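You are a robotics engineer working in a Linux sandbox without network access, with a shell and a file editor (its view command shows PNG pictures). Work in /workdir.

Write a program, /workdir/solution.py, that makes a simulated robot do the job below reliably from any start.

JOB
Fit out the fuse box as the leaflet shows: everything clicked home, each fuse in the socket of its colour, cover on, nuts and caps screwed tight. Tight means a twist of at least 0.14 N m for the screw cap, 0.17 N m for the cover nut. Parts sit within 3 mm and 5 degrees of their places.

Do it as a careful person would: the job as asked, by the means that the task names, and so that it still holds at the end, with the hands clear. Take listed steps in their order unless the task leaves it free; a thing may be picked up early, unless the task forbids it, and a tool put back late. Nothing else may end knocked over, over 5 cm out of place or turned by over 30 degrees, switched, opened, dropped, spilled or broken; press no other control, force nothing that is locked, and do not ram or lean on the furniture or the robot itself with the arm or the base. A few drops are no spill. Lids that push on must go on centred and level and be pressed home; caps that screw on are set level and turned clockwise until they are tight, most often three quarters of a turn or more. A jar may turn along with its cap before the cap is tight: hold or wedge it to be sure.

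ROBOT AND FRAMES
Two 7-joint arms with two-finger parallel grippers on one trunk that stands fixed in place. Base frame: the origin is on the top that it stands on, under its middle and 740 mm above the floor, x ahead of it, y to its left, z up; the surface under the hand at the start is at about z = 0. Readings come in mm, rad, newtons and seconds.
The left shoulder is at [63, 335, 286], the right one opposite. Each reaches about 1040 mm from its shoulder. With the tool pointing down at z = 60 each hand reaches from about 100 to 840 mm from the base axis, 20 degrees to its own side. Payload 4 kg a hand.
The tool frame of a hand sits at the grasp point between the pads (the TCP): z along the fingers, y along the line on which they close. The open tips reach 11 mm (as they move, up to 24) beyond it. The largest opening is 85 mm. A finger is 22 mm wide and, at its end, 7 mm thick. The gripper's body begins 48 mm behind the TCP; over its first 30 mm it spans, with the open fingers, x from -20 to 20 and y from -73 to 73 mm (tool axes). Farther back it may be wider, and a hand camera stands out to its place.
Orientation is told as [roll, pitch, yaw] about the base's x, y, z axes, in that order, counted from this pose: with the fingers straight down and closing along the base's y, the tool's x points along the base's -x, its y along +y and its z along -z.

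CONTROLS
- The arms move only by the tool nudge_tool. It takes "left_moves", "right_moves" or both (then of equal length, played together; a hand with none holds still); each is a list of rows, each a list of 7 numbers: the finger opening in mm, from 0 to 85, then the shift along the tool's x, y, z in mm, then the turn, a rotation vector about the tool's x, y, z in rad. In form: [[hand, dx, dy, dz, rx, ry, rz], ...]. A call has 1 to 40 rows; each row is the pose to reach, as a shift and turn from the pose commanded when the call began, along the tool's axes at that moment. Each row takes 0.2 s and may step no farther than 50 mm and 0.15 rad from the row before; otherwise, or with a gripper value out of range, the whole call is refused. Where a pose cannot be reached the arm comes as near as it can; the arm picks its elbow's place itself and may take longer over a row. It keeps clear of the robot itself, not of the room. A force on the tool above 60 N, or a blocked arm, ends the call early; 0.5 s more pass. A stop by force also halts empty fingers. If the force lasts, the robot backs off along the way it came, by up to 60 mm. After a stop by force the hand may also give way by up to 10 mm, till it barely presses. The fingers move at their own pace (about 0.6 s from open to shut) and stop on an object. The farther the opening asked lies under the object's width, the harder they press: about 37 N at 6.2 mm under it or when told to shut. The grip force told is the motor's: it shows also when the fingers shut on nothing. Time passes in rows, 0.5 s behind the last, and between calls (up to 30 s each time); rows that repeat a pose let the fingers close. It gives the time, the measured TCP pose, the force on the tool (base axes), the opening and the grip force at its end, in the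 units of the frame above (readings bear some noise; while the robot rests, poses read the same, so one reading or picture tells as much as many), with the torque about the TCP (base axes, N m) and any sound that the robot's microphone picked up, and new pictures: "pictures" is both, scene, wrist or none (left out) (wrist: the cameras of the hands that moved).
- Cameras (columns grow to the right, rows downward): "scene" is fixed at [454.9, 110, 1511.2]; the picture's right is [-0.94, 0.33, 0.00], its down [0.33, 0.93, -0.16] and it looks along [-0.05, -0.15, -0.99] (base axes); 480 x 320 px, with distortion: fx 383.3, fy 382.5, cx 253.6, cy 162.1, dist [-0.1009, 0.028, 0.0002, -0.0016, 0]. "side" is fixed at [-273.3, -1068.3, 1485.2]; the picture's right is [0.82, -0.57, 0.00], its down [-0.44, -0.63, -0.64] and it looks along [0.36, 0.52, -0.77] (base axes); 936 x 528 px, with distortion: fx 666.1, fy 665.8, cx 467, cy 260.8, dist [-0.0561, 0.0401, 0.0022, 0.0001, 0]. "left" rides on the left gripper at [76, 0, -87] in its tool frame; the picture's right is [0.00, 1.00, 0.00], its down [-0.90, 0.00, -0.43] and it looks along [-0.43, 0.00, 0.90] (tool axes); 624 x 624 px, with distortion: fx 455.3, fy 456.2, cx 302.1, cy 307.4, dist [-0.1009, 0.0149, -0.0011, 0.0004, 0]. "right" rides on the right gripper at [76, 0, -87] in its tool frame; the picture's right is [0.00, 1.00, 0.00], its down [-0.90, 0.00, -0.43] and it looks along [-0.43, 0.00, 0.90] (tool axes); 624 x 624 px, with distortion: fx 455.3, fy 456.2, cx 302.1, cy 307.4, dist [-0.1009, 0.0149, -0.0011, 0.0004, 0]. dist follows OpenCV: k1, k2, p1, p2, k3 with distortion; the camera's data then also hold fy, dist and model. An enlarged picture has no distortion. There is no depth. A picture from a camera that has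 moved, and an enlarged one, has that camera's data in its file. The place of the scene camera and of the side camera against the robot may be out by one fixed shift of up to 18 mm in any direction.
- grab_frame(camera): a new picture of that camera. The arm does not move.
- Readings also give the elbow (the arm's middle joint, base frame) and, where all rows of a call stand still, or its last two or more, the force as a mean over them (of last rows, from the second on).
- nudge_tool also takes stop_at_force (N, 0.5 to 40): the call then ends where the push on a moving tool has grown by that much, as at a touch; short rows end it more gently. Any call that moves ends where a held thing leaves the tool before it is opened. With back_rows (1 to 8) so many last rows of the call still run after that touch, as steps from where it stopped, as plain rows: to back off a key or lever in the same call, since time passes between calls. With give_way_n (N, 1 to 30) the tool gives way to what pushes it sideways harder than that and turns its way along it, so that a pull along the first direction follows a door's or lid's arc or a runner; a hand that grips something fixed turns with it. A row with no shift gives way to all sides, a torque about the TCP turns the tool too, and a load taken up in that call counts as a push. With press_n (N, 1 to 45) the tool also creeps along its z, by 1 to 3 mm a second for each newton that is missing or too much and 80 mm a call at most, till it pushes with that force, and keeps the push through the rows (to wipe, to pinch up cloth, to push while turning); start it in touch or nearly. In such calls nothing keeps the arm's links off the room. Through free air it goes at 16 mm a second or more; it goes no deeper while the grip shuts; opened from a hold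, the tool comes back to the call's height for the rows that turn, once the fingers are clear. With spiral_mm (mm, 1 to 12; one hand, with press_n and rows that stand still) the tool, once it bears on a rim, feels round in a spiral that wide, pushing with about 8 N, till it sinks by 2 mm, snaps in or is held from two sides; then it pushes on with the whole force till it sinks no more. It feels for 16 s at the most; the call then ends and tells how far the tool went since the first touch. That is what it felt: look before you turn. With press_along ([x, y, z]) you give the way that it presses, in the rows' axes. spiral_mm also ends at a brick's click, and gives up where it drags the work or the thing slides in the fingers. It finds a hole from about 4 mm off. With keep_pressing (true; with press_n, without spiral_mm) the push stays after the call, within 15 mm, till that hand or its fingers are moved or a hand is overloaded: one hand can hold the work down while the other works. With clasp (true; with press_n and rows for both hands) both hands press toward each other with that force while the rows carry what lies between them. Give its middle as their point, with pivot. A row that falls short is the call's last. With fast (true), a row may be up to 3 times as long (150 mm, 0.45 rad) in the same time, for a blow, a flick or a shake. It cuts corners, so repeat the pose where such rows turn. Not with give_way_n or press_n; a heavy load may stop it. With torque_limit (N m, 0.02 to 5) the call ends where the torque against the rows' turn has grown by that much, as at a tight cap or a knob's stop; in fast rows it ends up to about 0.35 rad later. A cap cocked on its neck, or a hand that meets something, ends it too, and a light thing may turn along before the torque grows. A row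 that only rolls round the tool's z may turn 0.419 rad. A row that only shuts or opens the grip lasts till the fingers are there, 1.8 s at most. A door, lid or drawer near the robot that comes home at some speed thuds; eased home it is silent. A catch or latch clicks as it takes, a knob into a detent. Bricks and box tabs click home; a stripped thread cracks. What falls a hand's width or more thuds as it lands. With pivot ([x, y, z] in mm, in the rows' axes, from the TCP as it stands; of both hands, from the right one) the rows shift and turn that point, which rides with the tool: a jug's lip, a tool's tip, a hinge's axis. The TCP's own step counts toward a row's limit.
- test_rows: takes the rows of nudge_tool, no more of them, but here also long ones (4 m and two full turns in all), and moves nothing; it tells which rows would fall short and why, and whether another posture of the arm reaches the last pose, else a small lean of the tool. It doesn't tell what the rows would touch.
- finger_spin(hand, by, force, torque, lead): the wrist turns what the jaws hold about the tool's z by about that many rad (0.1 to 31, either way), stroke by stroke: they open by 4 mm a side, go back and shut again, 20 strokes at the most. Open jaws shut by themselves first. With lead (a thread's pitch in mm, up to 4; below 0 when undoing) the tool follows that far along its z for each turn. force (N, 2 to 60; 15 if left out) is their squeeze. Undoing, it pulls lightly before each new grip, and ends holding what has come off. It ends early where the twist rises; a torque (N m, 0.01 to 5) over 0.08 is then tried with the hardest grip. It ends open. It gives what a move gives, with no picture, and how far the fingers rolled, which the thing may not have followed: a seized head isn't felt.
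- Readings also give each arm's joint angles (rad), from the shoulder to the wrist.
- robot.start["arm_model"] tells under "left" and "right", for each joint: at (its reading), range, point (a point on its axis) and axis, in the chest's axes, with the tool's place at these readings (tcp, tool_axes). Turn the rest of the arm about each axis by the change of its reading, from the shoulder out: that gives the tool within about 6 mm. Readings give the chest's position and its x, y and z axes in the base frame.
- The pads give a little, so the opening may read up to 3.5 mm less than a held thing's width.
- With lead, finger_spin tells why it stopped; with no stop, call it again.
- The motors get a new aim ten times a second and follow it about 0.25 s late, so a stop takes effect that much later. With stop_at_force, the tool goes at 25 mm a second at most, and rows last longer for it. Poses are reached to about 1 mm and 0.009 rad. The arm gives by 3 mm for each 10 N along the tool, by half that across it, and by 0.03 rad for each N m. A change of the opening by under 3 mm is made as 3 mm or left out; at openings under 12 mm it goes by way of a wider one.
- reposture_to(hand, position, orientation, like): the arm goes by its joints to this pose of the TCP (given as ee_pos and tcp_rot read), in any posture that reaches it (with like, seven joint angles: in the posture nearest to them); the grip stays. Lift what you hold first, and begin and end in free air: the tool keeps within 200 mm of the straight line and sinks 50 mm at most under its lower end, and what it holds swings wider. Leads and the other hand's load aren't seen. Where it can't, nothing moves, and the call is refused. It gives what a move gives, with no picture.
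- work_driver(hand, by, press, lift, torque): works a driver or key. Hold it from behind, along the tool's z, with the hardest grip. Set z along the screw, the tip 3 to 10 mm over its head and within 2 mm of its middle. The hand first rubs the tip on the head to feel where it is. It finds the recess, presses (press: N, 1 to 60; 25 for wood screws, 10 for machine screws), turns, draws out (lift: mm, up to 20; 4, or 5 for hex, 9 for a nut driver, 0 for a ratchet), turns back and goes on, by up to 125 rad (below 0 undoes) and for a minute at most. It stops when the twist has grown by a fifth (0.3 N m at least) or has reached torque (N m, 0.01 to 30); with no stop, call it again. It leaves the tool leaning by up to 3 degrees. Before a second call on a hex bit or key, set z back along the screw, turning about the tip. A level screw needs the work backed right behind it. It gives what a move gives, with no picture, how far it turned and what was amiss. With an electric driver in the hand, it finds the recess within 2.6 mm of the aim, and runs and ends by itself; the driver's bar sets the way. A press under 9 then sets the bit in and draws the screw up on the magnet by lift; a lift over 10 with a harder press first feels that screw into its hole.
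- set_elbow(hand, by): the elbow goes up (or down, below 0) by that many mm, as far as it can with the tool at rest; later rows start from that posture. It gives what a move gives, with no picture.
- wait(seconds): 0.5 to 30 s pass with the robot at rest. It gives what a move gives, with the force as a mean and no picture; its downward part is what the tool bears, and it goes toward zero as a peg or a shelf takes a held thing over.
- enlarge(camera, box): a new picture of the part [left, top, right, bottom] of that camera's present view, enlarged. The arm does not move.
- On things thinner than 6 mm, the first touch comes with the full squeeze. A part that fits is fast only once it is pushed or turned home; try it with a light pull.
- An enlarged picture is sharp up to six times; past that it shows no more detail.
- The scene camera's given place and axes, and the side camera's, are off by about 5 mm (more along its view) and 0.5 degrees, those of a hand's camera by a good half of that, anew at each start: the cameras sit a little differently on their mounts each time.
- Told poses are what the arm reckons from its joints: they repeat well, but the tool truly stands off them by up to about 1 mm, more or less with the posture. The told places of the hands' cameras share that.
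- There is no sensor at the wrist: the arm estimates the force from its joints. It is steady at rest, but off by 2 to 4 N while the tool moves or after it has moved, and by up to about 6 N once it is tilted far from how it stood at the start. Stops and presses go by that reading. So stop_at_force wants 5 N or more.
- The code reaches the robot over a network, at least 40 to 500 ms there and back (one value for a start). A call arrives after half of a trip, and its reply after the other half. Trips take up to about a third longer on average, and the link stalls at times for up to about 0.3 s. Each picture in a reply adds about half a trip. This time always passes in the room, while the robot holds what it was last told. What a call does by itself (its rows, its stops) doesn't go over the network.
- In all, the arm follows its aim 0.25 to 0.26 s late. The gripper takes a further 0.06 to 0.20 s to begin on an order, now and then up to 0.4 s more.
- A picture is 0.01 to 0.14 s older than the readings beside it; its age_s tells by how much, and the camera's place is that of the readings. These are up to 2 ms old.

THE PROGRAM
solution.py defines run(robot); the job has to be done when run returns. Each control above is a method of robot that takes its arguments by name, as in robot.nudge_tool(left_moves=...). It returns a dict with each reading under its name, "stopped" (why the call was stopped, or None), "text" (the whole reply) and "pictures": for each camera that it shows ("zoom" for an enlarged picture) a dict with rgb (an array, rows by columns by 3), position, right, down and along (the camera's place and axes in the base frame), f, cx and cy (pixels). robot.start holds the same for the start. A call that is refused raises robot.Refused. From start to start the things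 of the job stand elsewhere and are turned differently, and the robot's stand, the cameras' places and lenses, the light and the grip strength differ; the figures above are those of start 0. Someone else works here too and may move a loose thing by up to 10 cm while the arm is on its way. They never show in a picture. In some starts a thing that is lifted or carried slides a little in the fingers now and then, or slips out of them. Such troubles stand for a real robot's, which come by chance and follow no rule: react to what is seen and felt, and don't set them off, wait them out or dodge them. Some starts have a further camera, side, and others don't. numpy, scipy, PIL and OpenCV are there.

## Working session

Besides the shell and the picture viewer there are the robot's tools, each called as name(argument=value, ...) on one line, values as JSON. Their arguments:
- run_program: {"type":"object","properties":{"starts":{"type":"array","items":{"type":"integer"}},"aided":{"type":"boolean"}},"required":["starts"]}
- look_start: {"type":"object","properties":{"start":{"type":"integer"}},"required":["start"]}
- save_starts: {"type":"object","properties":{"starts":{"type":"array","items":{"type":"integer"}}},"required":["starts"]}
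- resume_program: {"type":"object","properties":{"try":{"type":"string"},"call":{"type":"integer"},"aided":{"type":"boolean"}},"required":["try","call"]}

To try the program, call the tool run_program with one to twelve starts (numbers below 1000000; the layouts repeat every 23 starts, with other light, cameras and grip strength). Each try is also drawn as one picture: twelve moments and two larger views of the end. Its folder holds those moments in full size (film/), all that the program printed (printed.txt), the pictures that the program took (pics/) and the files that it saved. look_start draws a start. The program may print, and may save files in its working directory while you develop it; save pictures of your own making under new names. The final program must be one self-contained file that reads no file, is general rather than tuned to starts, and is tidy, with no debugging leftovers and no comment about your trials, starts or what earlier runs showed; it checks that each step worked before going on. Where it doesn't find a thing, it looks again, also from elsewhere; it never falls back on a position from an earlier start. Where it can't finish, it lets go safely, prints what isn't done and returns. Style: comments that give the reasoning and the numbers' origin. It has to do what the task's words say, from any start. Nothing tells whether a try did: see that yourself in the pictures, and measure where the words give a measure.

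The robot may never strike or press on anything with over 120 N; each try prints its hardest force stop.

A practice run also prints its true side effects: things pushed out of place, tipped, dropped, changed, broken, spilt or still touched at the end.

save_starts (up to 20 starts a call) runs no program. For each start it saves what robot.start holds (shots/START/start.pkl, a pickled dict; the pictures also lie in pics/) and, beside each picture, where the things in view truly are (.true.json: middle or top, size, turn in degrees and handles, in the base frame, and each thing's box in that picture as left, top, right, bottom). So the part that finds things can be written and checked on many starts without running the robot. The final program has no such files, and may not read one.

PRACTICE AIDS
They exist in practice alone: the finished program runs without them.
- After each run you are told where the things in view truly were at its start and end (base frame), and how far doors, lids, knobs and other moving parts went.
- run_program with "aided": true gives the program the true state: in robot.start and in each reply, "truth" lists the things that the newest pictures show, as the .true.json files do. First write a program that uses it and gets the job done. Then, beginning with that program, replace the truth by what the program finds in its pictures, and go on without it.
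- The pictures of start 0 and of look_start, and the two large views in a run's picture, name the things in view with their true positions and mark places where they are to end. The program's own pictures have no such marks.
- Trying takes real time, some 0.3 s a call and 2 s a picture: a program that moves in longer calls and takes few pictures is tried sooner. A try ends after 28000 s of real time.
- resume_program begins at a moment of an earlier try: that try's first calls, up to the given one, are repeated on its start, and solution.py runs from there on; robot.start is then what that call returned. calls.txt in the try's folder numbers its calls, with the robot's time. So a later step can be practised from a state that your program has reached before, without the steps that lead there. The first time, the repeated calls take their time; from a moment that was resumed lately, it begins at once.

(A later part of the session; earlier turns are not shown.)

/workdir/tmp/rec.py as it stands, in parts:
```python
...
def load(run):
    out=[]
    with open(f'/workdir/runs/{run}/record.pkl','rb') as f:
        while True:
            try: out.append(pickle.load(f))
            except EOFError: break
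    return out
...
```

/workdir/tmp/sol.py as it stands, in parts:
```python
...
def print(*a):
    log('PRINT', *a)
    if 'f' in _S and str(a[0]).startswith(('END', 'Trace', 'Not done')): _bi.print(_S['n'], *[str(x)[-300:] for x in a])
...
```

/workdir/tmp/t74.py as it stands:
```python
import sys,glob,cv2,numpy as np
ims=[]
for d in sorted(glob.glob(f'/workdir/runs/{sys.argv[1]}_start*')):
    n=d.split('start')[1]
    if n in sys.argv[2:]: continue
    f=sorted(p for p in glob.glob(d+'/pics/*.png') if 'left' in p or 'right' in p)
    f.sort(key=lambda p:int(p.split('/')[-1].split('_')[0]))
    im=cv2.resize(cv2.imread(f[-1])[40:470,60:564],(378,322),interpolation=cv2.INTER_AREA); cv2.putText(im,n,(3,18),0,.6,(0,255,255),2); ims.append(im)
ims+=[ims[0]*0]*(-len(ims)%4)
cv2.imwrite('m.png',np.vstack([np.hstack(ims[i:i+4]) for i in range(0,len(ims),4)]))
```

run_program(starts=[7130,7131,7133,7135,7137,7139,7140,7142,7143,7152])

```text
start 7130: the program ran to its end; ended at 2026 s after 655 calls; force stops 0; side effects: none; picture: runs/038_start7130/film.png
truly, at the start (base frame, mm): bottle fuse middle [518.0, -553.0, 25.0], turned -115.0 degrees; bottle fuse middle [341.0, -336.0, 25.0], turned 7.0 degrees; bottle fuse middle [427.0, -522.0, 25.0], turned 135.0 degrees; bottle fuse middle [226.0, -461.0, 25.0], turned 143.0 degrees; fuse box cover middle [380.0, 267.0, 35.0], turned -90.0 degrees; screw cap middle [534.0, -198.0, 17.0], turned 4.0 degrees; screw cap middle [304.0, -253.0, 17.0], turned 141.0 degrees; screw cap middle [375.0, -271.0, 17.0], turned 158.0 degrees; screw cap middle [517.0, -368.0, 17.0], turned -155.0 degrees; main switch middle [325.0, -406.0, 38.0], turned -105.0 degrees; earth-leakage breaker middle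 [337.0, -534.0, 18.0], turned 85.0 degrees; staircase timer middle [677.0, -311.0, 18.0], turned -161.0 degrees; bell transformer middle [182.0, -281.0, 18.0], turned -60.0 degrees; neutral bar middle [194.0, -160.0, 7.0], turned -126.0 degrees; earth bar middle [205.0, -51.0, 7.0], turned -73.0 degrees; cable grommet middle [129.0, 8.0, 13.0], turned -136.0 degrees
truly, at the end (base frame, mm): bottle fuse middle [441.0, 52.0, 63.0], turned -85.0 degrees; bottle fuse middle [441.0, -6.0, 63.0], turned 21.0 degrees; bottle fuse middle [441.0, -64.0, 63.0], turned 166.0 degrees; bottle fuse middle [441.0, -122.0, 63.0], turned 110.0 degrees; fuse box cover middle [376.0, -35.0, 52.0], turned -90.0 degrees; screw cap middle [441.0, 52.0, 79.0], turned 22.0 degrees; screw cap middle [441.0, -6.0, 79.0], turned -174.0 degrees; screw cap middle [441.0, -64.0, 79.0], turned 175.0 degrees; screw cap middle [441.0, -122.0, 79.0], turned -129.0 degrees; main switch middle [325.0, 24.0, 57.0], turned -90.0 degrees; earth-leakage breaker middle [325.0, -15.0, 57.0], turned -90.0 degrees; staircase timer middle [325.0, -54.0, 55.0], turned -90.0 degrees; bell transformer middle [325.0, -94.0, 52.0], turned -90.0 degrees; neutral bar middle [325.0, 68.0, 30.0], turned 90.0 degrees; earth bar middle [325.0, -138.0, 30.0], turned 90.0 degrees; cable grommet middle [395.0, 23.0, 30.0], turned 134.0 degrees
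timer: the timer slipped out of the fingers

start 7131: the program ran to its end; ended at 2793 s after 815 calls; force stops 0; side effects: none; picture: runs/038_start7131/film.png
truly, at the start (base frame, mm): bottle fuse middle [477.0, -1.0, 25.0], turned -14.0 degrees; bottle fuse middle [552.0, -402.0, 25.0], turned 10.0 degrees; bottle fuse middle [270.0, -346.0, 25.0], turned -57.0 degrees; bottle fuse middle [234.0, -238.0, 25.0], turned 129.0 degrees; fuse box cover middle [334.0, 345.0, 35.0], turned -98.0 degrees; screw cap middle [470.0, -251.0, 17.0], turned -18.0 degrees; screw cap middle [543.0, -245.0, 17.0], turned -65.0 degrees; screw cap middle [291.0, -255.0, 17.0], turned 175.0 degrees; screw cap middle [618.0, -273.0, 17.0], turned 108.0 degrees; main switch middle [162.0, -415.0, 18.0], turned -24.0 degrees; earth-leakage breaker middle [118.0, -64.0, 18.0], turned 179.0 degrees; staircase timer middle [473.0, -492.0, 18.0], turned -67.0 degrees; bell transformer middle [47.0, -171.0, 18.0], turned 97.0 degrees; neutral bar middle [480.0, -383.0, 7.0], turned -71.0 degrees; earth bar middle [149.0, -202.0, 7.0], turned 177.0 degrees; cable grommet middle [73.0, 250.0, 13.0], turned 44.0 degrees
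truly, at the end (base frame, mm): bottle fuse middle [391.0, 101.0, 63.0], turned -44.0 degrees; bottle fuse middle [391.0, 44.0, 63.0], turned 55.0 degrees; bottle fuse middle [391.0, -14.0, 63.0], turned -102.0 degrees; bottle fuse middle [391.0, -72.0, 63.0], turned 130.0 degrees; fuse box cover middle [325.0, 14.0, 52.0], turned -90.0 degrees; screw cap middle [391.0, 44.0, 79.0], turned -73.0 degrees; screw cap middle [391.0, -14.0, 79.0], turned -55.0 degrees; screw cap middle [391.0, 102.0, 79.0], turned 177.0 degrees; screw cap middle [391.0, -72.0, 79.0], turned -45.0 degrees; main switch middle [275.0, 73.0, 57.0], turned -90.0 degrees; earth-leakage breaker middle [275.0, 34.0, 57.0], turned -90.0 degrees; staircase timer middle [275.0, -5.0, 55.0], turned -90.0 degrees; bell transformer middle [275.0, -44.0, 52.0], turned -90.0 degrees; neutral bar middle [275.0, 118.0, 30.0], turned -90.0 degrees; cable grommet middle [345.0, 15.0, 30.0], turned 103.0 degrees; cable grommet middle [345.0, -43.0, 30.0], turned 81.0 degrees
main switch: the main switch has been moved
cap: the cap slipped out of the fingers
cap: the cap slipped out of the fingers

start 7133: the program ran to its end; ended at 2005 s after 671 calls; force stops 0; side effects: none; picture: runs/038_start7133/film.png
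truly, at the start (base frame, mm): bottle fuse middle [629.0, -226.0, 25.0], turned -33.0 degrees; bottle fuse middle [533.0, -223.0, 25.0], turned 78.0 degrees; bottle fuse middle [279.0, -244.0, 25.0], turned -42.0 degrees; bottle fuse middle [215.0, -10.0, 25.0], turned -14.0 degrees; fuse box cover middle [462.0, 406.0, 35.0], turned -178.0 degrees; screw cap middle [386.0, -127.0, 17.0], turned 94.0 degrees; screw cap middle [364.0, -201.0, 17.0], turned 12.0 degrees; screw cap middle [280.0, -441.0, 17.0], turned 32.0 degrees; screw cap middle [610.0, -430.0, 17.0], turned -76.0 degrees; main switch middle [181.0, -260.0, 18.0], turned -129.0 degrees; earth-leakage breaker middle [303.0, -135.0, 38.0], turned -73.0 degrees; staircase timer middle [365.0, -321.0, 18.0], turned -95.0 degrees; bell transformer middle [99.0, -137.0, 18.0], turned -19.0 degrees; neutral bar middle [426.0, -428.0, 7.0], turned -137.0 degrees; earth bar middle [528.0, -305.0, 7.0], turned 163.0 degrees; cable grommet middle [267.0, 245.0, 13.0], turned -110.0 degrees
truly, at the end (base frame, mm): bottle fuse middle [441.0, 152.0, 63.0], turned -48.0 degrees; bottle fuse middle [441.0, 94.0, 63.0], turned 93.0 degrees; bottle fuse middle [441.0, 36.0, 63.0], turned -42.0 degrees; bottle fuse middle [441.0, -22.0, 63.0], turned -14.0 degrees; fuse box cover middle [375.0, 65.0, 52.0], turned -90.0 degrees; screw cap middle [441.0, 152.0, 79.0], turned 71.0 degrees; screw cap middle [441.0, 94.0, 79.0], turned 47.0 degrees; screw cap middle [441.0, 36.0, 79.0], turned 155.0 degrees; screw cap middle [441.0, -22.0, 79.0], turned -12.0 degrees; main switch middle [325.0, 123.0, 57.0], turned -90.0 degrees; earth-leakage breaker middle [325.0, 84.0, 57.0], turned -90.0 degrees; staircase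 timer middle [325.0, 45.0, 55.0], turned -90.0 degrees; bell transformer middle [325.0, 6.0, 52.0], turned -90.0 degrees; neutral bar middle [325.0, 168.0, 30.0], turned 90.0 degrees; earth bar middle [325.0, -38.0, 30.0], turned -90.0 degrees; cable grommet middle [395.0, 123.0, 30.0], turned -124.0 degrees

start 7135: the program ran to its end; ended at 2215 s after 715 calls; force stops 0; side effects: none; picture: runs/038_start7135/film.png
truly, at the start (base frame, mm): bottle fuse middle [506.0, 133.0, 25.0], turned 121.0 degrees; bottle fuse middle [288.0, -222.0, 25.0], turned -26.0 degrees; bottle fuse middle [246.0, 83.0, 25.0], turned 23.0 degrees; bottle fuse middle [710.0, -58.0, 25.0], turned -109.0 degrees; fuse box cover middle [424.0, 510.0, 35.0], turned -93.0 degrees; screw cap middle [516.0, 186.0, 17.0], turned 84.0 degrees; screw cap middle [705.0, -193.0, 17.0], turned 142.0 degrees; screw cap middle [375.0, -304.0, 17.0], turned 153.0 degrees; screw cap middle [590.0, -244.0, 17.0], turned 68.0 degrees; main switch middle [507.0, -339.0, 18.0], turned 77.0 degrees; earth-leakage breaker middle [133.0, 198.0, 18.0], turned 111.0 degrees; staircase timer middle [366.0, -177.0, 18.0], turned -89.0 degrees; bell transformer middle [278.0, -92.0, 18.0], turned -83.0 degrees; neutral bar middle [120.0, -75.0, 7.0], turned -171.0 degrees; earth bar middle [189.0, 1.0, 7.0], turned 39.0 degrees; cable grommet middle [153.0, 465.0, 13.0], turned 27.0 degrees
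truly, at the end (base frame, mm): bottle fuse middle [441.0, 252.0, 63.0], turned 120.0 degrees; bottle fuse middle [441.0, 194.0, 63.0], turned -70.0 degrees; bottle fuse middle [441.0, 136.0, 63.0], turned -7.0 degrees; bottle fuse middle [442.0, 78.0, 63.0], turned -94.0 degrees; fuse box cover middle [375.0, 165.0, 52.0], turned -90.0 degrees; screw cap middle [441.0, 252.0, 79.0], turned 88.0 degrees; screw cap middle [441.0, 78.0, 79.0], turned 158.0 degrees; screw cap middle [441.0, 136.0, 79.0], turned -169.0 degrees; screw cap middle [441.0, 194.0, 79.0], turned 76.0 degrees; main switch middle [325.0, 223.0, 57.0], turned -90.0 degrees; earth-leakage breaker middle [325.0, 184.0, 57.0], turned -90.0 degrees; staircase timer middle [325.0, 145.0, 55.0], turned -90.0 degrees; bell transformer middle [325.0, 106.0, 52.0], turned -90.0 degrees; neutral bar middle [325.0, 268.0, 30.0], turned 91.0 degrees; earth bar middle [325.0, 62.0, 30.0], turned 90.0 degrees; cable grommet middle [395.0, 223.0, 30.0], turned 132.0 degrees
grommet: the grommet has been moved
grommet: the grommet can't be gripped where it is

start 7137: the program ran to its end; ended at 2066 s after 659 calls; force stops 0; side effects: none; picture: runs/038_start7137/film.png
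truly, at the start (base frame, mm): bottle fuse middle [512.0, -320.0, 25.0], turned -3.0 degrees; bottle fuse middle [205.0, -30.0, 25.0], turned 138.0 degrees; bottle fuse middle [392.0, -357.0, 25.0], turned -31.0 degrees; bottle fuse middle [164.0, -236.0, 25.0], turned -158.0 degrees; fuse box cover middle [428.0, 284.0, 35.0], turned -88.0 degrees; screw cap middle [491.0, -205.0, 17.0], turned -149.0 degrees; screw cap middle [464.0, -533.0, 17.0], turned 140.0 degrees; screw cap middle [536.0, -378.0, 17.0], turned -2.0 degrees; screw cap middle [580.0, -311.0, 17.0], turned -84.0 degrees; main switch middle [295.0, -376.0, 18.0], turned -70.0 degrees; earth-leakage breaker middle [290.0, -226.0, 38.0], turned -81.0 degrees; staircase timer middle [166.0, -456.0, 18.0], turned 51.0 degrees; bell transformer middle [367.0, -519.0, 18.0], turned 106.0 degrees; neutral bar middle [311.0, -283.0, 7.0], turned -84.0 degrees; earth bar middle [159.0, -170.0, 7.0], turned 70.0 degrees; cable grommet middle [218.0, 138.0, 13.0], turned -81.0 degrees
truly, at the end (base frame, mm): bottle fuse middle [442.0, 52.0, 63.0], turned -3.0 degrees; bottle fuse middle [441.0, -6.0, 63.0], turned 93.0 degrees; bottle fuse middle [441.0, -64.0, 63.0], turned -16.0 degrees; bottle fuse middle [441.0, -122.0, 63.0], turned -127.0 degrees; fuse box cover middle [375.0, -36.0, 52.0], turned -90.0 degrees; screw cap middle [441.0, 52.0, 79.0], turned -88.0 degrees; screw cap middle [441.0, -122.0, 79.0], turned -130.0 degrees; screw cap middle [441.0, -64.0, 79.0], turned 48.0 degrees; screw cap middle [441.0, -6.0, 79.0], turned -37.0 degrees; main switch middle [325.0, 24.0, 57.0], turned -90.0 degrees; earth-leakage breaker middle [325.0, -15.0, 57.0], turned -90.0 degrees; staircase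 timer middle [325.0, -55.0, 55.0], turned -90.0 degrees; bell transformer middle [325.0, -94.0, 52.0], turned -90.0 degrees; neutral bar middle [325.0, 68.0, 30.0], turned 90.0 degrees; earth bar middle [325.0, -138.0, 30.0], turned 90.0 degrees; cable grommet middle [395.0, 23.0, 30.0], turned -95.0 degrees
cover: the cover has been moved

start 7139: the program ran to its end; ended at 1992 s after 664 calls; force stops 0; side effects: none; picture: runs/038_start7139/film.png
truly, at the start (base frame, mm): bottle fuse middle [183.0, -173.0, 25.0], turned -180.0 degrees; bottle fuse middle [165.0, -296.0, 25.0], turned -102.0 degrees; bottle fuse middle [132.0, -385.0, 25.0], turned 113.0 degrees; bottle fuse middle [604.0, -421.0, 25.0], turned 166.0 degrees; fuse box cover middle [383.0, 277.0, 35.0], turned -11.0 degrees; screw cap middle [364.0, -493.0, 17.0], turned 92.0 degrees; screw cap middle [668.0, -478.0, 17.0], turned 132.0 degrees; screw cap middle [362.0, -313.0, 17.0], turned 25.0 degrees; screw cap middle [203.0, -478.0, 17.0], turned 47.0 degrees; main switch middle [653.0, -614.0, 18.0], turned 104.0 degrees; earth-leakage breaker middle [257.0, -388.0, 18.0], turned -11.0 degrees; staircase timer middle [491.0, -629.0, 18.0], turned 42.0 degrees; bell transformer middle [234.0, -664.0, 18.0], turned -13.0 degrees; neutral bar middle [383.0, -597.0, 7.0], turned 79.0 degrees; earth bar middle [365.0, -420.0, 7.0], turned -142.0 degrees; cable grommet middle [253.0, 107.0, 13.0], turned 6.0 degrees
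truly, at the end (base frame, mm): bottle fuse middle [441.0, -48.0, 63.0], turned -164.0 degrees; bottle fuse middle [440.0, -106.0, 63.0], turned -117.0 degrees; bottle fuse middle [442.0, -164.0, 63.0], turned 81.0 degrees; bottle fuse middle [441.0, -222.0, 63.0], turned 166.0 degrees; fuse box cover middle [375.0, -134.0, 52.0], turned -90.0 degrees; screw cap middle [441.0, -106.0, 79.0], turned 155.0 degrees; screw cap middle [441.0, -164.0, 79.0], turned -136.0 degrees; screw cap middle [441.0, -48.0, 79.0], turned 89.0 degrees; screw cap middle [441.0, -222.0, 79.0], turned 110.0 degrees; main switch middle [325.0, -77.0, 57.0], turned -90.0 degrees; earth-leakage breaker middle [325.0, -116.0, 57.0], turned -90.0 degrees; staircase timer middle [325.0, -155.0, 55.0], turned -90.0 degrees; bell transformer middle [325.0, -194.0, 52.0], turned -90.0 degrees; neutral bar middle [325.0, -32.0, 30.0], turned -90.0 degrees; earth bar middle [325.0, -238.0, 30.0], turned -90.0 degrees; cable grommet middle [395.0, -135.0, 30.0], turned 7.0 degrees

start 7140: the program ran to its end; ended at 2786 s after 889 calls; force stops 0; side effects: none; picture: runs/038_start7140/film.png
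truly, at the start (base frame, mm): bottle fuse middle [426.0, -308.0, 25.0], turned -23.0 degrees; bottle fuse middle [475.0, -273.0, 25.0], turned 51.0 degrees; bottle fuse middle [76.0, 48.0, 25.0], turned 14.0 degrees; bottle fuse middle [210.0, -374.0, 25.0], turned -153.0 degrees; fuse box cover middle [384.0, 533.0, 35.0], turned 74.0 degrees; screw cap middle [399.0, -51.0, 17.0], turned 111.0 degrees; screw cap middle [310.0, -289.0, 17.0], turned 168.0 degrees; screw cap middle [576.0, -119.0, 17.0], turned -68.0 degrees; screw cap middle [525.0, -266.0, 17.0], turned -84.0 degrees; main switch middle [209.0, -230.0, 18.0], turned 177.0 degrees; earth-leakage breaker middle [9.0, -136.0, 18.0], turned 102.0 degrees; staircase timer middle [328.0, -141.0, 18.0], turned 162.0 degrees; bell transformer middle [248.0, -89.0, 18.0], turned -150.0 degrees; neutral bar middle [509.0, -370.0, 7.0], turned 160.0 degrees; earth bar middle [58.0, 113.0, 7.0], turned 130.0 degrees; cable grommet middle [187.0, 423.0, 13.0], turned 167.0 degrees
truly, at the end (base frame, mm): bottle fuse middle [390.0, 202.0, 63.0], turned 52.0 degrees; bottle fuse middle [391.0, 144.0, 63.0], turned 81.0 degrees; bottle fuse middle [391.0, 87.0, 63.0], turned -90.0 degrees; bottle fuse middle [391.0, 28.0, 63.0], turned -55.0 degrees; fuse box cover middle [325.0, 115.0, 52.0], turned -90.0 degrees; screw cap middle [391.0, 202.0, 79.0], turned 158.0 degrees; screw cap middle [391.0, 86.0, 79.0], turned -98.0 degrees; screw cap middle [391.0, 144.0, 79.0], turned 24.0 degrees; screw cap middle [391.0, 28.0, 79.0], turned 74.0 degrees; main switch middle [275.0, 173.0, 57.0], turned -90.0 degrees; earth-leakage breaker middle [275.0, 135.0, 57.0], turned -90.0 degrees; staircase timer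 middle [275.0, 95.0, 55.0], turned -91.0 degrees; bell transformer middle [275.0, 56.0, 52.0], turned -90.0 degrees; neutral bar middle [275.0, 218.0, 30.0], turned 90.0 degrees; earth bar middle [275.0, 12.0, 30.0], turned -90.0 degrees; cable grommet middle [345.0, 57.0, 30.0], turned 75.0 degrees
timer: the timer slipped out of the fingers
timer: the timer slipped out of the fingers
timer: the timer slipped out of the fingers
timer: the timer slipped out of the fingers
nut: the nut slipped out of the fingers

start 7142: the program ran to its end; ended at 2128 s after 700 calls; force stops 0; side effects: none; picture: runs/038_start7142/film.png
truly, at the start (base frame, mm): bottle fuse middle [522.0, -267.0, 25.0], turned 153.0 degrees; bottle fuse middle [365.0, -345.0, 25.0], turned -89.0 degrees; bottle fuse middle [406.0, -532.0, 25.0], turned 28.0 degrees; bottle fuse middle [383.0, -393.0, 25.0], turned -38.0 degrees; fuse box cover middle [463.0, 426.0, 35.0], turned 20.0 degrees; screw cap middle [510.0, -95.0, 17.0], turned -58.0 degrees; screw cap middle [651.0, -244.0, 17.0], turned 69.0 degrees; screw cap middle [321.0, -259.0, 17.0], turned 72.0 degrees; screw cap middle [344.0, -515.0, 17.0], turned -15.0 degrees; main switch middle [594.0, -374.0, 18.0], turned -63.0 degrees; earth-leakage breaker middle [165.0, 15.0, 18.0], turned -156.0 degrees; staircase timer middle [209.0, -339.0, 18.0], turned 20.0 degrees; bell transformer middle [286.0, -176.0, 18.0], turned -1.0 degrees; neutral bar middle [196.0, -80.0, 7.0], turned 165.0 degrees; earth bar middle [172.0, -170.0, 7.0], turned 109.0 degrees; cable grommet middle [101.0, 124.0, 13.0], turned -9.0 degrees
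truly, at the end (base frame, mm): bottle fuse middle [441.0, 101.0, 63.0], turned 168.0 degrees; bottle fuse middle [441.0, 44.0, 63.0], turned -76.0 degrees; bottle fuse middle [441.0, -14.0, 63.0], turned 73.0 degrees; bottle fuse middle [441.0, -73.0, 63.0], turned -9.0 degrees; fuse box cover middle [376.0, 14.0, 52.0], turned -90.0 degrees; screw cap middle [441.0, 102.0, 79.0], turned -8.0 degrees; screw cap middle [441.0, -14.0, 79.0], turned 60.0 degrees; screw cap middle [441.0, 44.0, 79.0], turned 151.0 degrees; screw cap middle [441.0, -72.0, 79.0], turned 51.0 degrees; main switch middle [325.0, 73.0, 57.0], turned -90.0 degrees; earth-leakage breaker middle [325.0, 34.0, 57.0], turned -90.0 degrees; staircase timer middle [325.0, -5.0, 55.0], turned -90.0 degrees; bell transformer middle [325.0, -44.0, 52.0], turned -90.0 degrees; neutral bar middle [325.0, 118.0, 30.0], turned -90.0 degrees; earth bar middle [325.0, -88.0, 30.0], turned 90.0 degrees; cable grommet middle [395.0, 15.0, 30.0], turned 52.0 degrees
grommet: the grommet has been moved
main switch: the main switch slipped out of the fingers
main switch: the main switch slipped out of the fingers

start 7143: the program ran to its end; ended at 2233 s after 703 calls; force stops 0; side effects: none; picture: runs/038_start7143/film.png
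truly, at the start (base frame, mm): bottle fuse middle [211.0, -188.0, 25.0], turned 57.0 degrees; bottle fuse middle [540.0, -444.0, 25.0], turned -40.0 degrees; bottle fuse middle [169.0, -172.0, 25.0], turned 79.0 degrees; bottle fuse middle [265.0, -239.0, 25.0], turned 140.0 degrees; fuse box cover middle [470.0, 364.0, 35.0], turned -1.0 degrees; screw cap middle [175.0, -92.0, 17.0], turned -153.0 degrees; screw cap middle [517.0, -275.0, 17.0], turned -89.0 degrees; screw cap middle [510.0, -494.0, 17.0], turned -6.0 degrees; screw cap middle [157.0, -326.0, 17.0], turned -104.0 degrees; main switch middle [340.0, -345.0, 18.0], turned -53.0 degrees; earth-leakage breaker middle [337.0, -246.0, 18.0], turned 91.0 degrees; staircase timer middle [333.0, -496.0, 18.0], turned 99.0 degrees; bell transformer middle [602.0, -267.0, 18.0], turned 146.0 degrees; neutral bar middle [535.0, -361.0, 7.0], turned 45.0 degrees; earth bar middle [435.0, -485.0, 7.0], turned -131.0 degrees; cable grommet middle [220.0, 455.0, 13.0], turned -100.0 degrees
truly, at the end (base frame, mm): bottle fuse middle [441.0, 101.0, 63.0], turned 73.0 degrees; bottle fuse middle [441.0, 43.0, 63.0], turned 5.0 degrees; bottle fuse middle [441.0, -14.0, 63.0], turned 95.0 degrees; bottle fuse middle [441.0, -73.0, 63.0], turned 141.0 degrees; fuse box cover middle [376.0, 14.0, 52.0], turned -90.0 degrees; screw cap middle [441.0, 102.0, 79.0], turned -147.0 degrees; screw cap middle [441.0, 44.0, 79.0], turned -85.0 degrees; screw cap middle [441.0, -14.0, 79.0], turned 119.0 degrees; screw cap middle [441.0, -72.0, 79.0], turned -66.0 degrees; main switch middle [325.0, 73.0, 57.0], turned -90.0 degrees; earth-leakage breaker middle [325.0, 34.0, 57.0], turned -90.0 degrees; staircase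 timer middle [325.0, -5.0, 55.0], turned -90.0 degrees; bell transformer middle [325.0, -44.0, 52.0], turned -90.0 degrees; neutral bar middle [325.0, 118.0, 30.0], turned -90.0 degrees; earth bar middle [325.0, -88.0, 30.0], turned -90.0 degrees; cable grommet middle [395.0, -43.0, 30.0], turned -53.0 degrees
grommet: the grommet has been moved

start 7152: the program ran to its end; ended at 2337 s after 805 calls; force stops 0; side effects: none; picture: runs/038_start7152/film.png
truly, at the start (base frame, mm): bottle fuse middle [510.0, 86.0, 25.0], turned -40.0 degrees; bottle fuse middle [211.0, 75.0, 25.0], turned -56.0 degrees; bottle fuse middle [182.0, -208.0, 25.0], turned 78.0 degrees; bottle fuse middle [505.0, 154.0, 25.0], turned -106.0 degrees; fuse box cover middle [415.0, 502.0, 35.0], turned -99.0 degrees; screw cap middle [175.0, -143.0, 17.0], turned -175.0 degrees; screw cap middle [656.0, -95.0, 17.0], turned -127.0 degrees; screw cap middle [537.0, -266.0, 17.0], turned -122.0 degrees; screw cap middle [464.0, -356.0, 17.0], turned 42.0 degrees; main switch middle [338.0, -247.0, 18.0], turned -105.0 degrees; earth-leakage breaker middle [309.0, -123.0, 18.0], turned -86.0 degrees; staircase timer middle [631.0, -312.0, 18.0], turned 95.0 degrees; bell transformer middle [152.0, -26.0, 18.0], turned -129.0 degrees; neutral bar middle [565.0, -127.0, 7.0], turned -171.0 degrees; earth bar middle [184.0, 158.0, 7.0], turned -131.0 degrees; cable grommet middle [251.0, 695.0, 13.0], turned -42.0 degrees
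truly, at the end (base frame, mm): bottle fuse middle [441.0, 252.0, 63.0], turned -40.0 degrees; bottle fuse middle [441.0, 194.0, 63.0], turned -116.0 degrees; bottle fuse middle [441.0, 136.0, 63.0], turned 93.0 degrees; bottle fuse middle [441.0, 78.0, 63.0], turned -121.0 degrees; fuse box cover middle [376.0, 164.0, 52.0], turned -90.0 degrees; screw cap middle [441.0, 252.0, 79.0], turned -138.0 degrees; screw cap middle [441.0, 194.0, 79.0], turned -57.0 degrees; screw cap middle [441.0, 136.0, 79.0], turned -73.0 degrees; screw cap middle [441.0, 78.0, 79.0], turned 63.0 degrees; main switch middle [325.0, 223.0, 57.0], turned -90.0 degrees; earth-leakage breaker middle [325.0, 184.0, 57.0], turned -90.0 degrees; staircase timer middle [325.0, 145.0, 55.0], turned -90.0 degrees; bell transformer middle [325.0, 106.0, 52.0], turned -90.0 degrees; neutral bar middle [325.0, 268.0, 30.0], turned -90.0 degrees; earth bar middle [325.0, 62.0, 30.0], turned -90.0 degrees; cable grommet middle [395.0, 107.0, 30.0], turned 123.0 degrees
grommet: the grommet has been moved
grommet: the grommet slipped out of the fingers
earth bar: the earth bar slipped out of the fingers
neutral bar: the left arm finds no clear way
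neutral bar: the neutral bar doesn't go in
main switch: the main switch slipped out of the fingers
```

```bash
cd /workdir/tmp; python t74.py 038; cp m.png m_end.png; cat > t82.py <<'E'
import glob,cv2,numpy as np,json
ims=[]
for d in sorted(glob.glob('/workdir/runs/038_start*')):
    n=d.split('start')[1]
    f=sorted((p for p in glob.glob(d+'/pics/*.png') if 'left' in p or 'right' in p),key=lambda p:int(p.split('/')[-1].split('_')[0]))
    # the last pair of overview pictures before the first line-up with the cover: look for the open box's dark floor
    best=None
    for p in f[::-1]:
        j=json.load(open(p[:-3]+'json'))
        if not 415<j['position'][2]<455: continue
        im=cv2.imread(p); c=im[190:330,230:380].astype(float).mean(2); ref=np.percentile(im.astype(float).mean(2),97)
        if (c>0.8*ref).mean()<0.3: best=p; break
    i=f.index(best); print(n,best.split('/')[-1],len(f)-i)
    im=cv2.resize(cv2.imread(best)[60:450,110:500],(400,400),interpolation=cv2.INTER_CUBIC); cv2.putText(im,n,(3,18),0,.6,(0,255,255),2); ims.append(im)
ims+=[ims[0]*0]*(-len(ims)%4)
cv2.imwrite('m_open.png',np.vstack([np.hstack(ims[i:i+4]) for i in range(0,len(ims),4)]))
E
python t82.py; cat ../runs/038*/printed.txt | sed 's/^[^:]*: //' | sed -E 's/the .* (slipped out|has been moved)/\1/' | sort | uniq -c; cmp ../solution.py final_038.py && cmp ../solution.py ../runs/038_start7130/solution.py && echo same; grep -n "open(\|pickle\|# dev\|truth" ../solution.py
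```

```text
7130 539_right.png 36
7131 628_left.png 50
7133 523_left.png 40
7135 581_right.png 38
7137 531_left.png 36
7139 532_right.png 38
7140 709_right.png 46
7142 551_right.png 40
7143 591_left.png 34
7152 659_left.png 40
      6 has been moved
     13 slipped out of the fingers
      1 the grommet can't be gripped where it is
      1 the left arm finds no clear way
      1 the neutral bar doesn't go in
same
```

View /workdir/tmp/m_open.png

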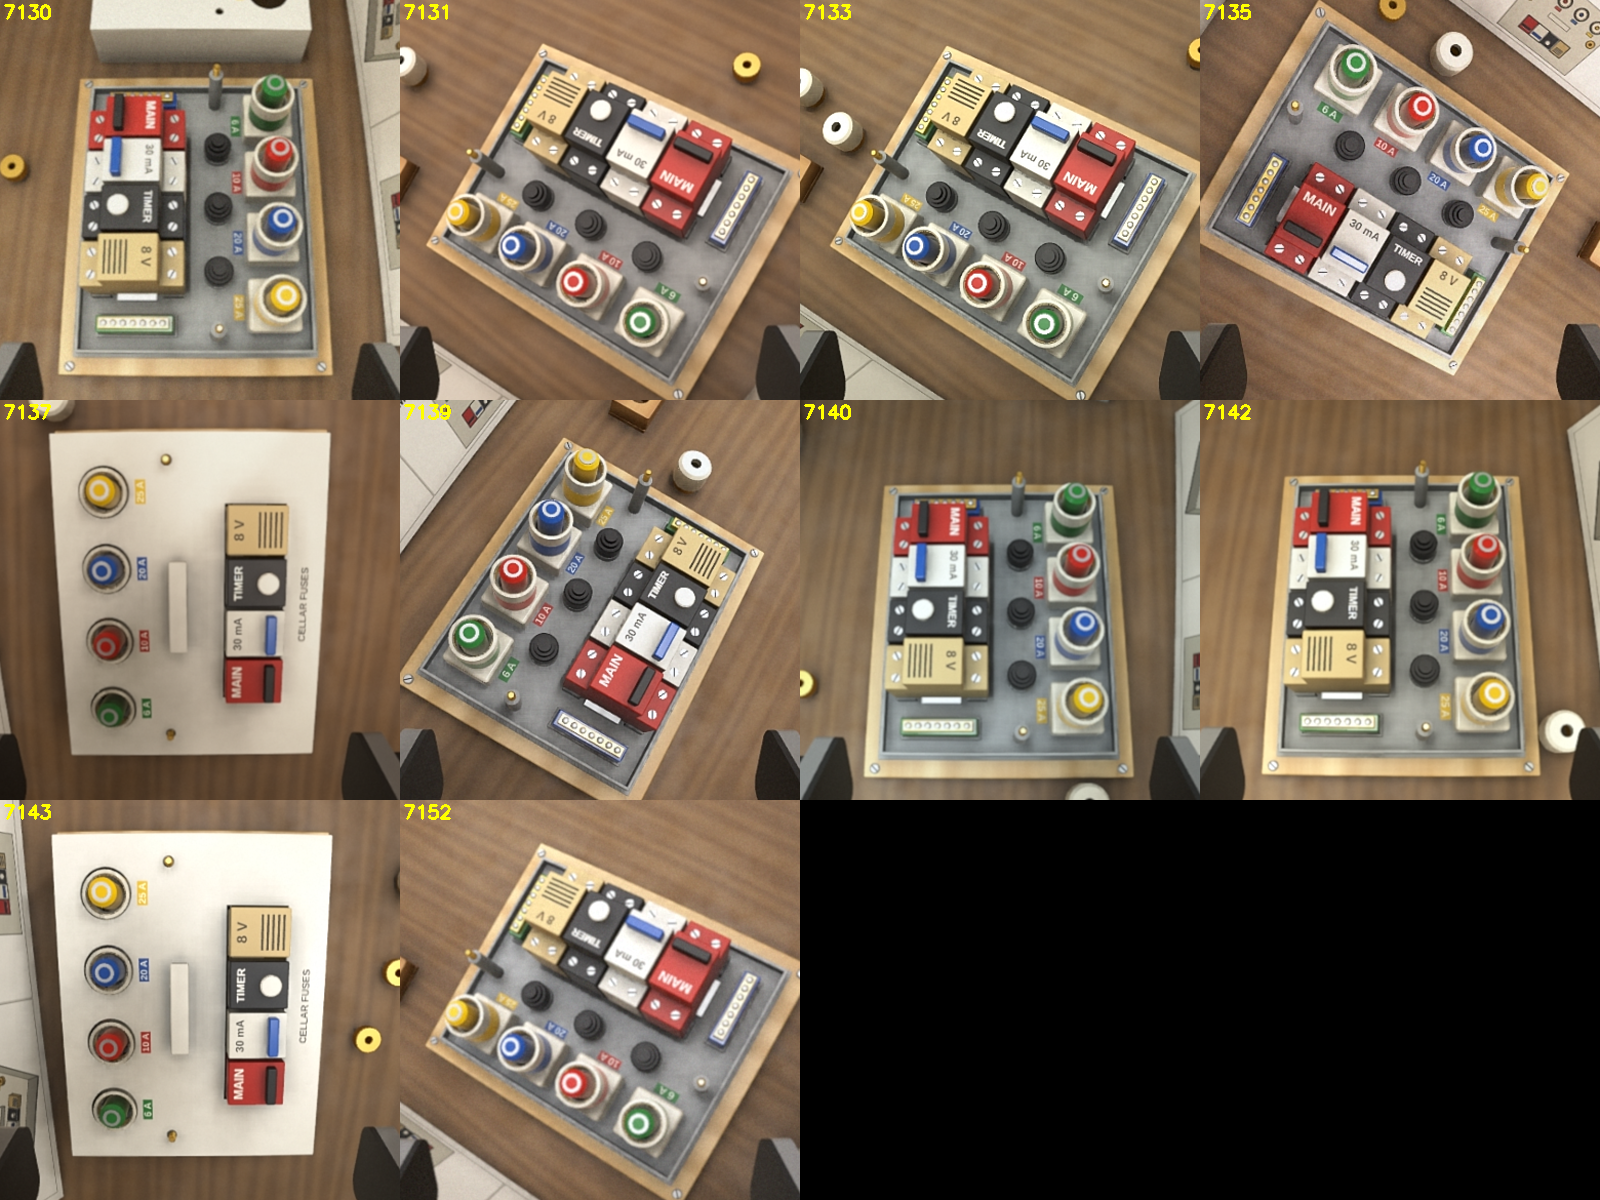

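View /workdir/tmp/m_end.png

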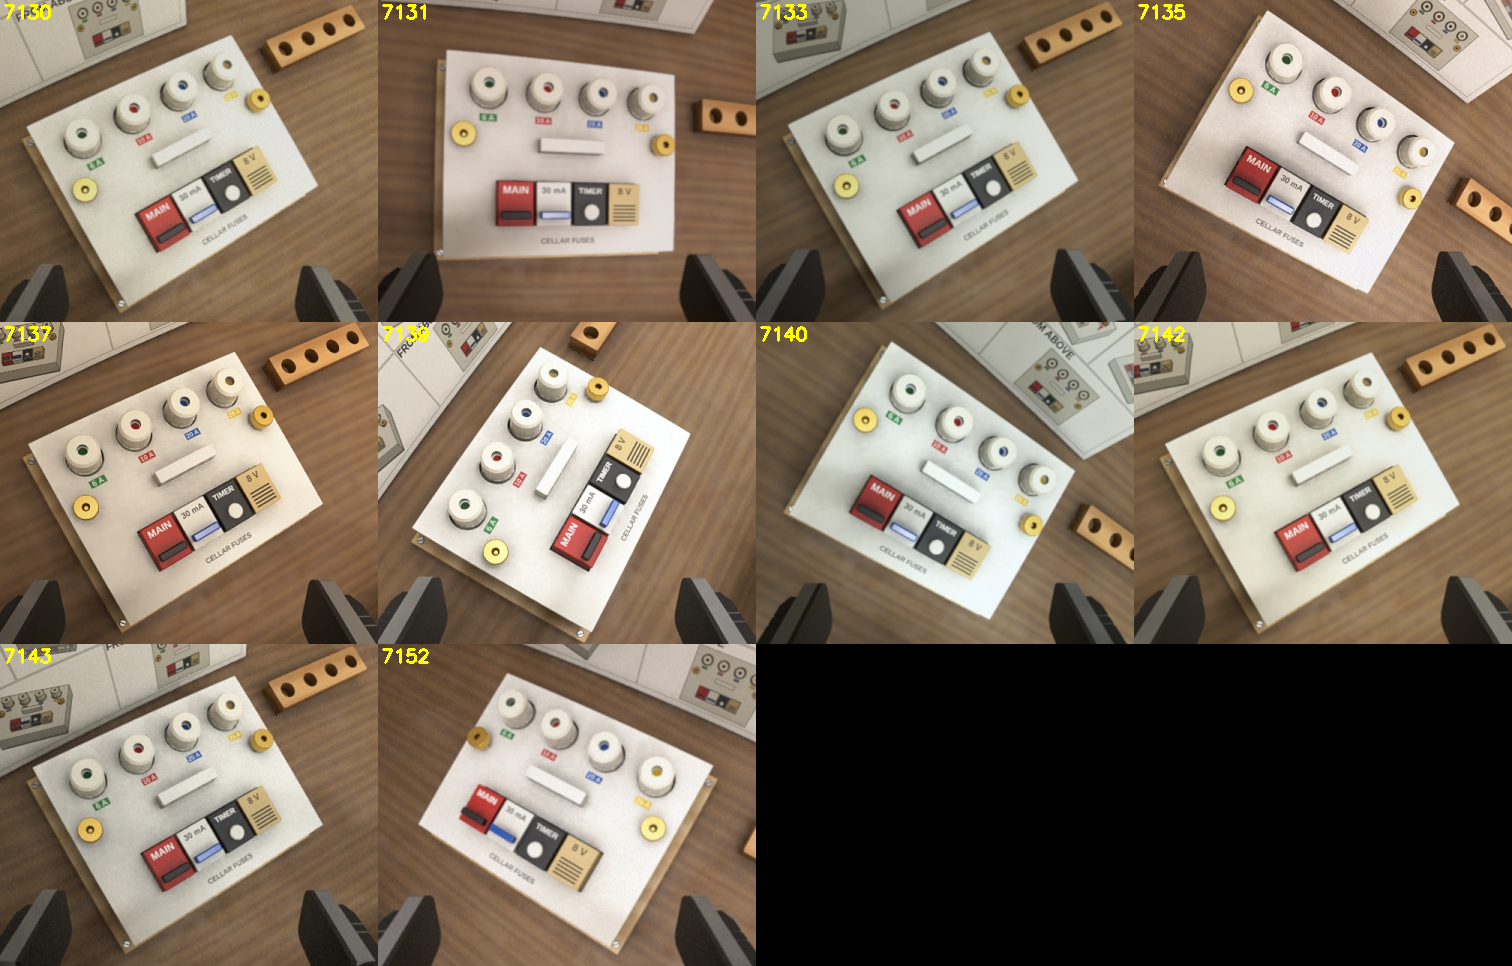

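```bash
cd /workdir/tmp; python - <<'E'
import glob,cv2,numpy as np,json
rows=[]
for n,last in ((7137,531),(7143,591)):
    f=sorted((p for p in glob.glob(f'/workdir/runs/038_start{n}/pics/*.png') if 'left' in p or 'right' in p),key=lambda p:int(p.split('/')[-1].split('_')[0]))
    f=[p for p in f if int(p.split('/')[-1].split('_')[0])<last-15 and 415<json.load(open(p[:-3]+'json'))['position'][2]<455][-4:]
    r=[]
    for p in f:
        im=cv2.imread(p)[60:450,110:500].copy(); cv2.putText(im,f"{n} {p.split('/')[-1][:3]}",(3,18),0,.6,(0,255,255),2); r.append(im)
    rows.append(np.hstack(r))
cv2.imwrite('m.png',np.vstack(rows))
E
```

```text
(no output)
```

View /workdir/tmp/m.png

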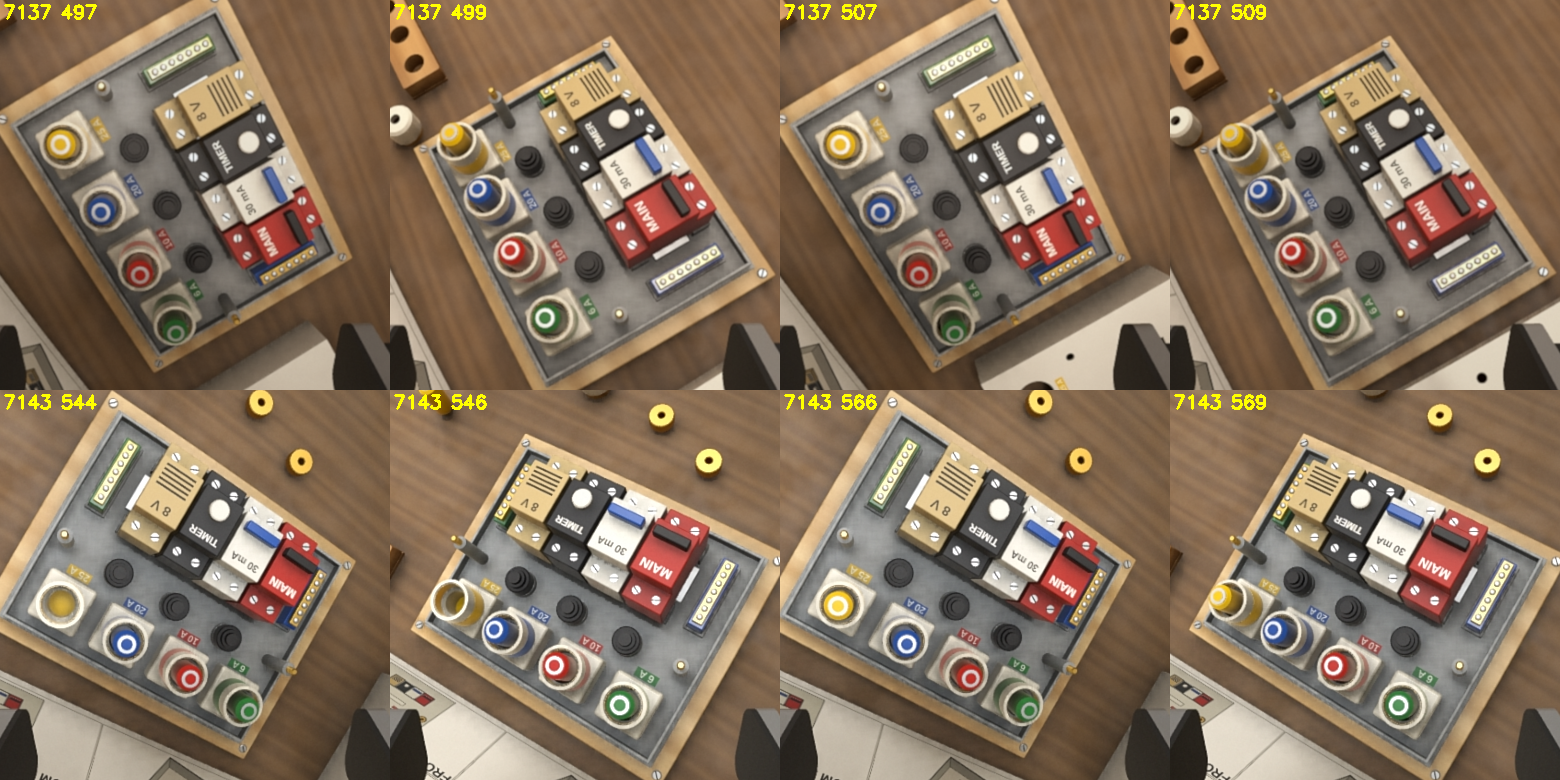

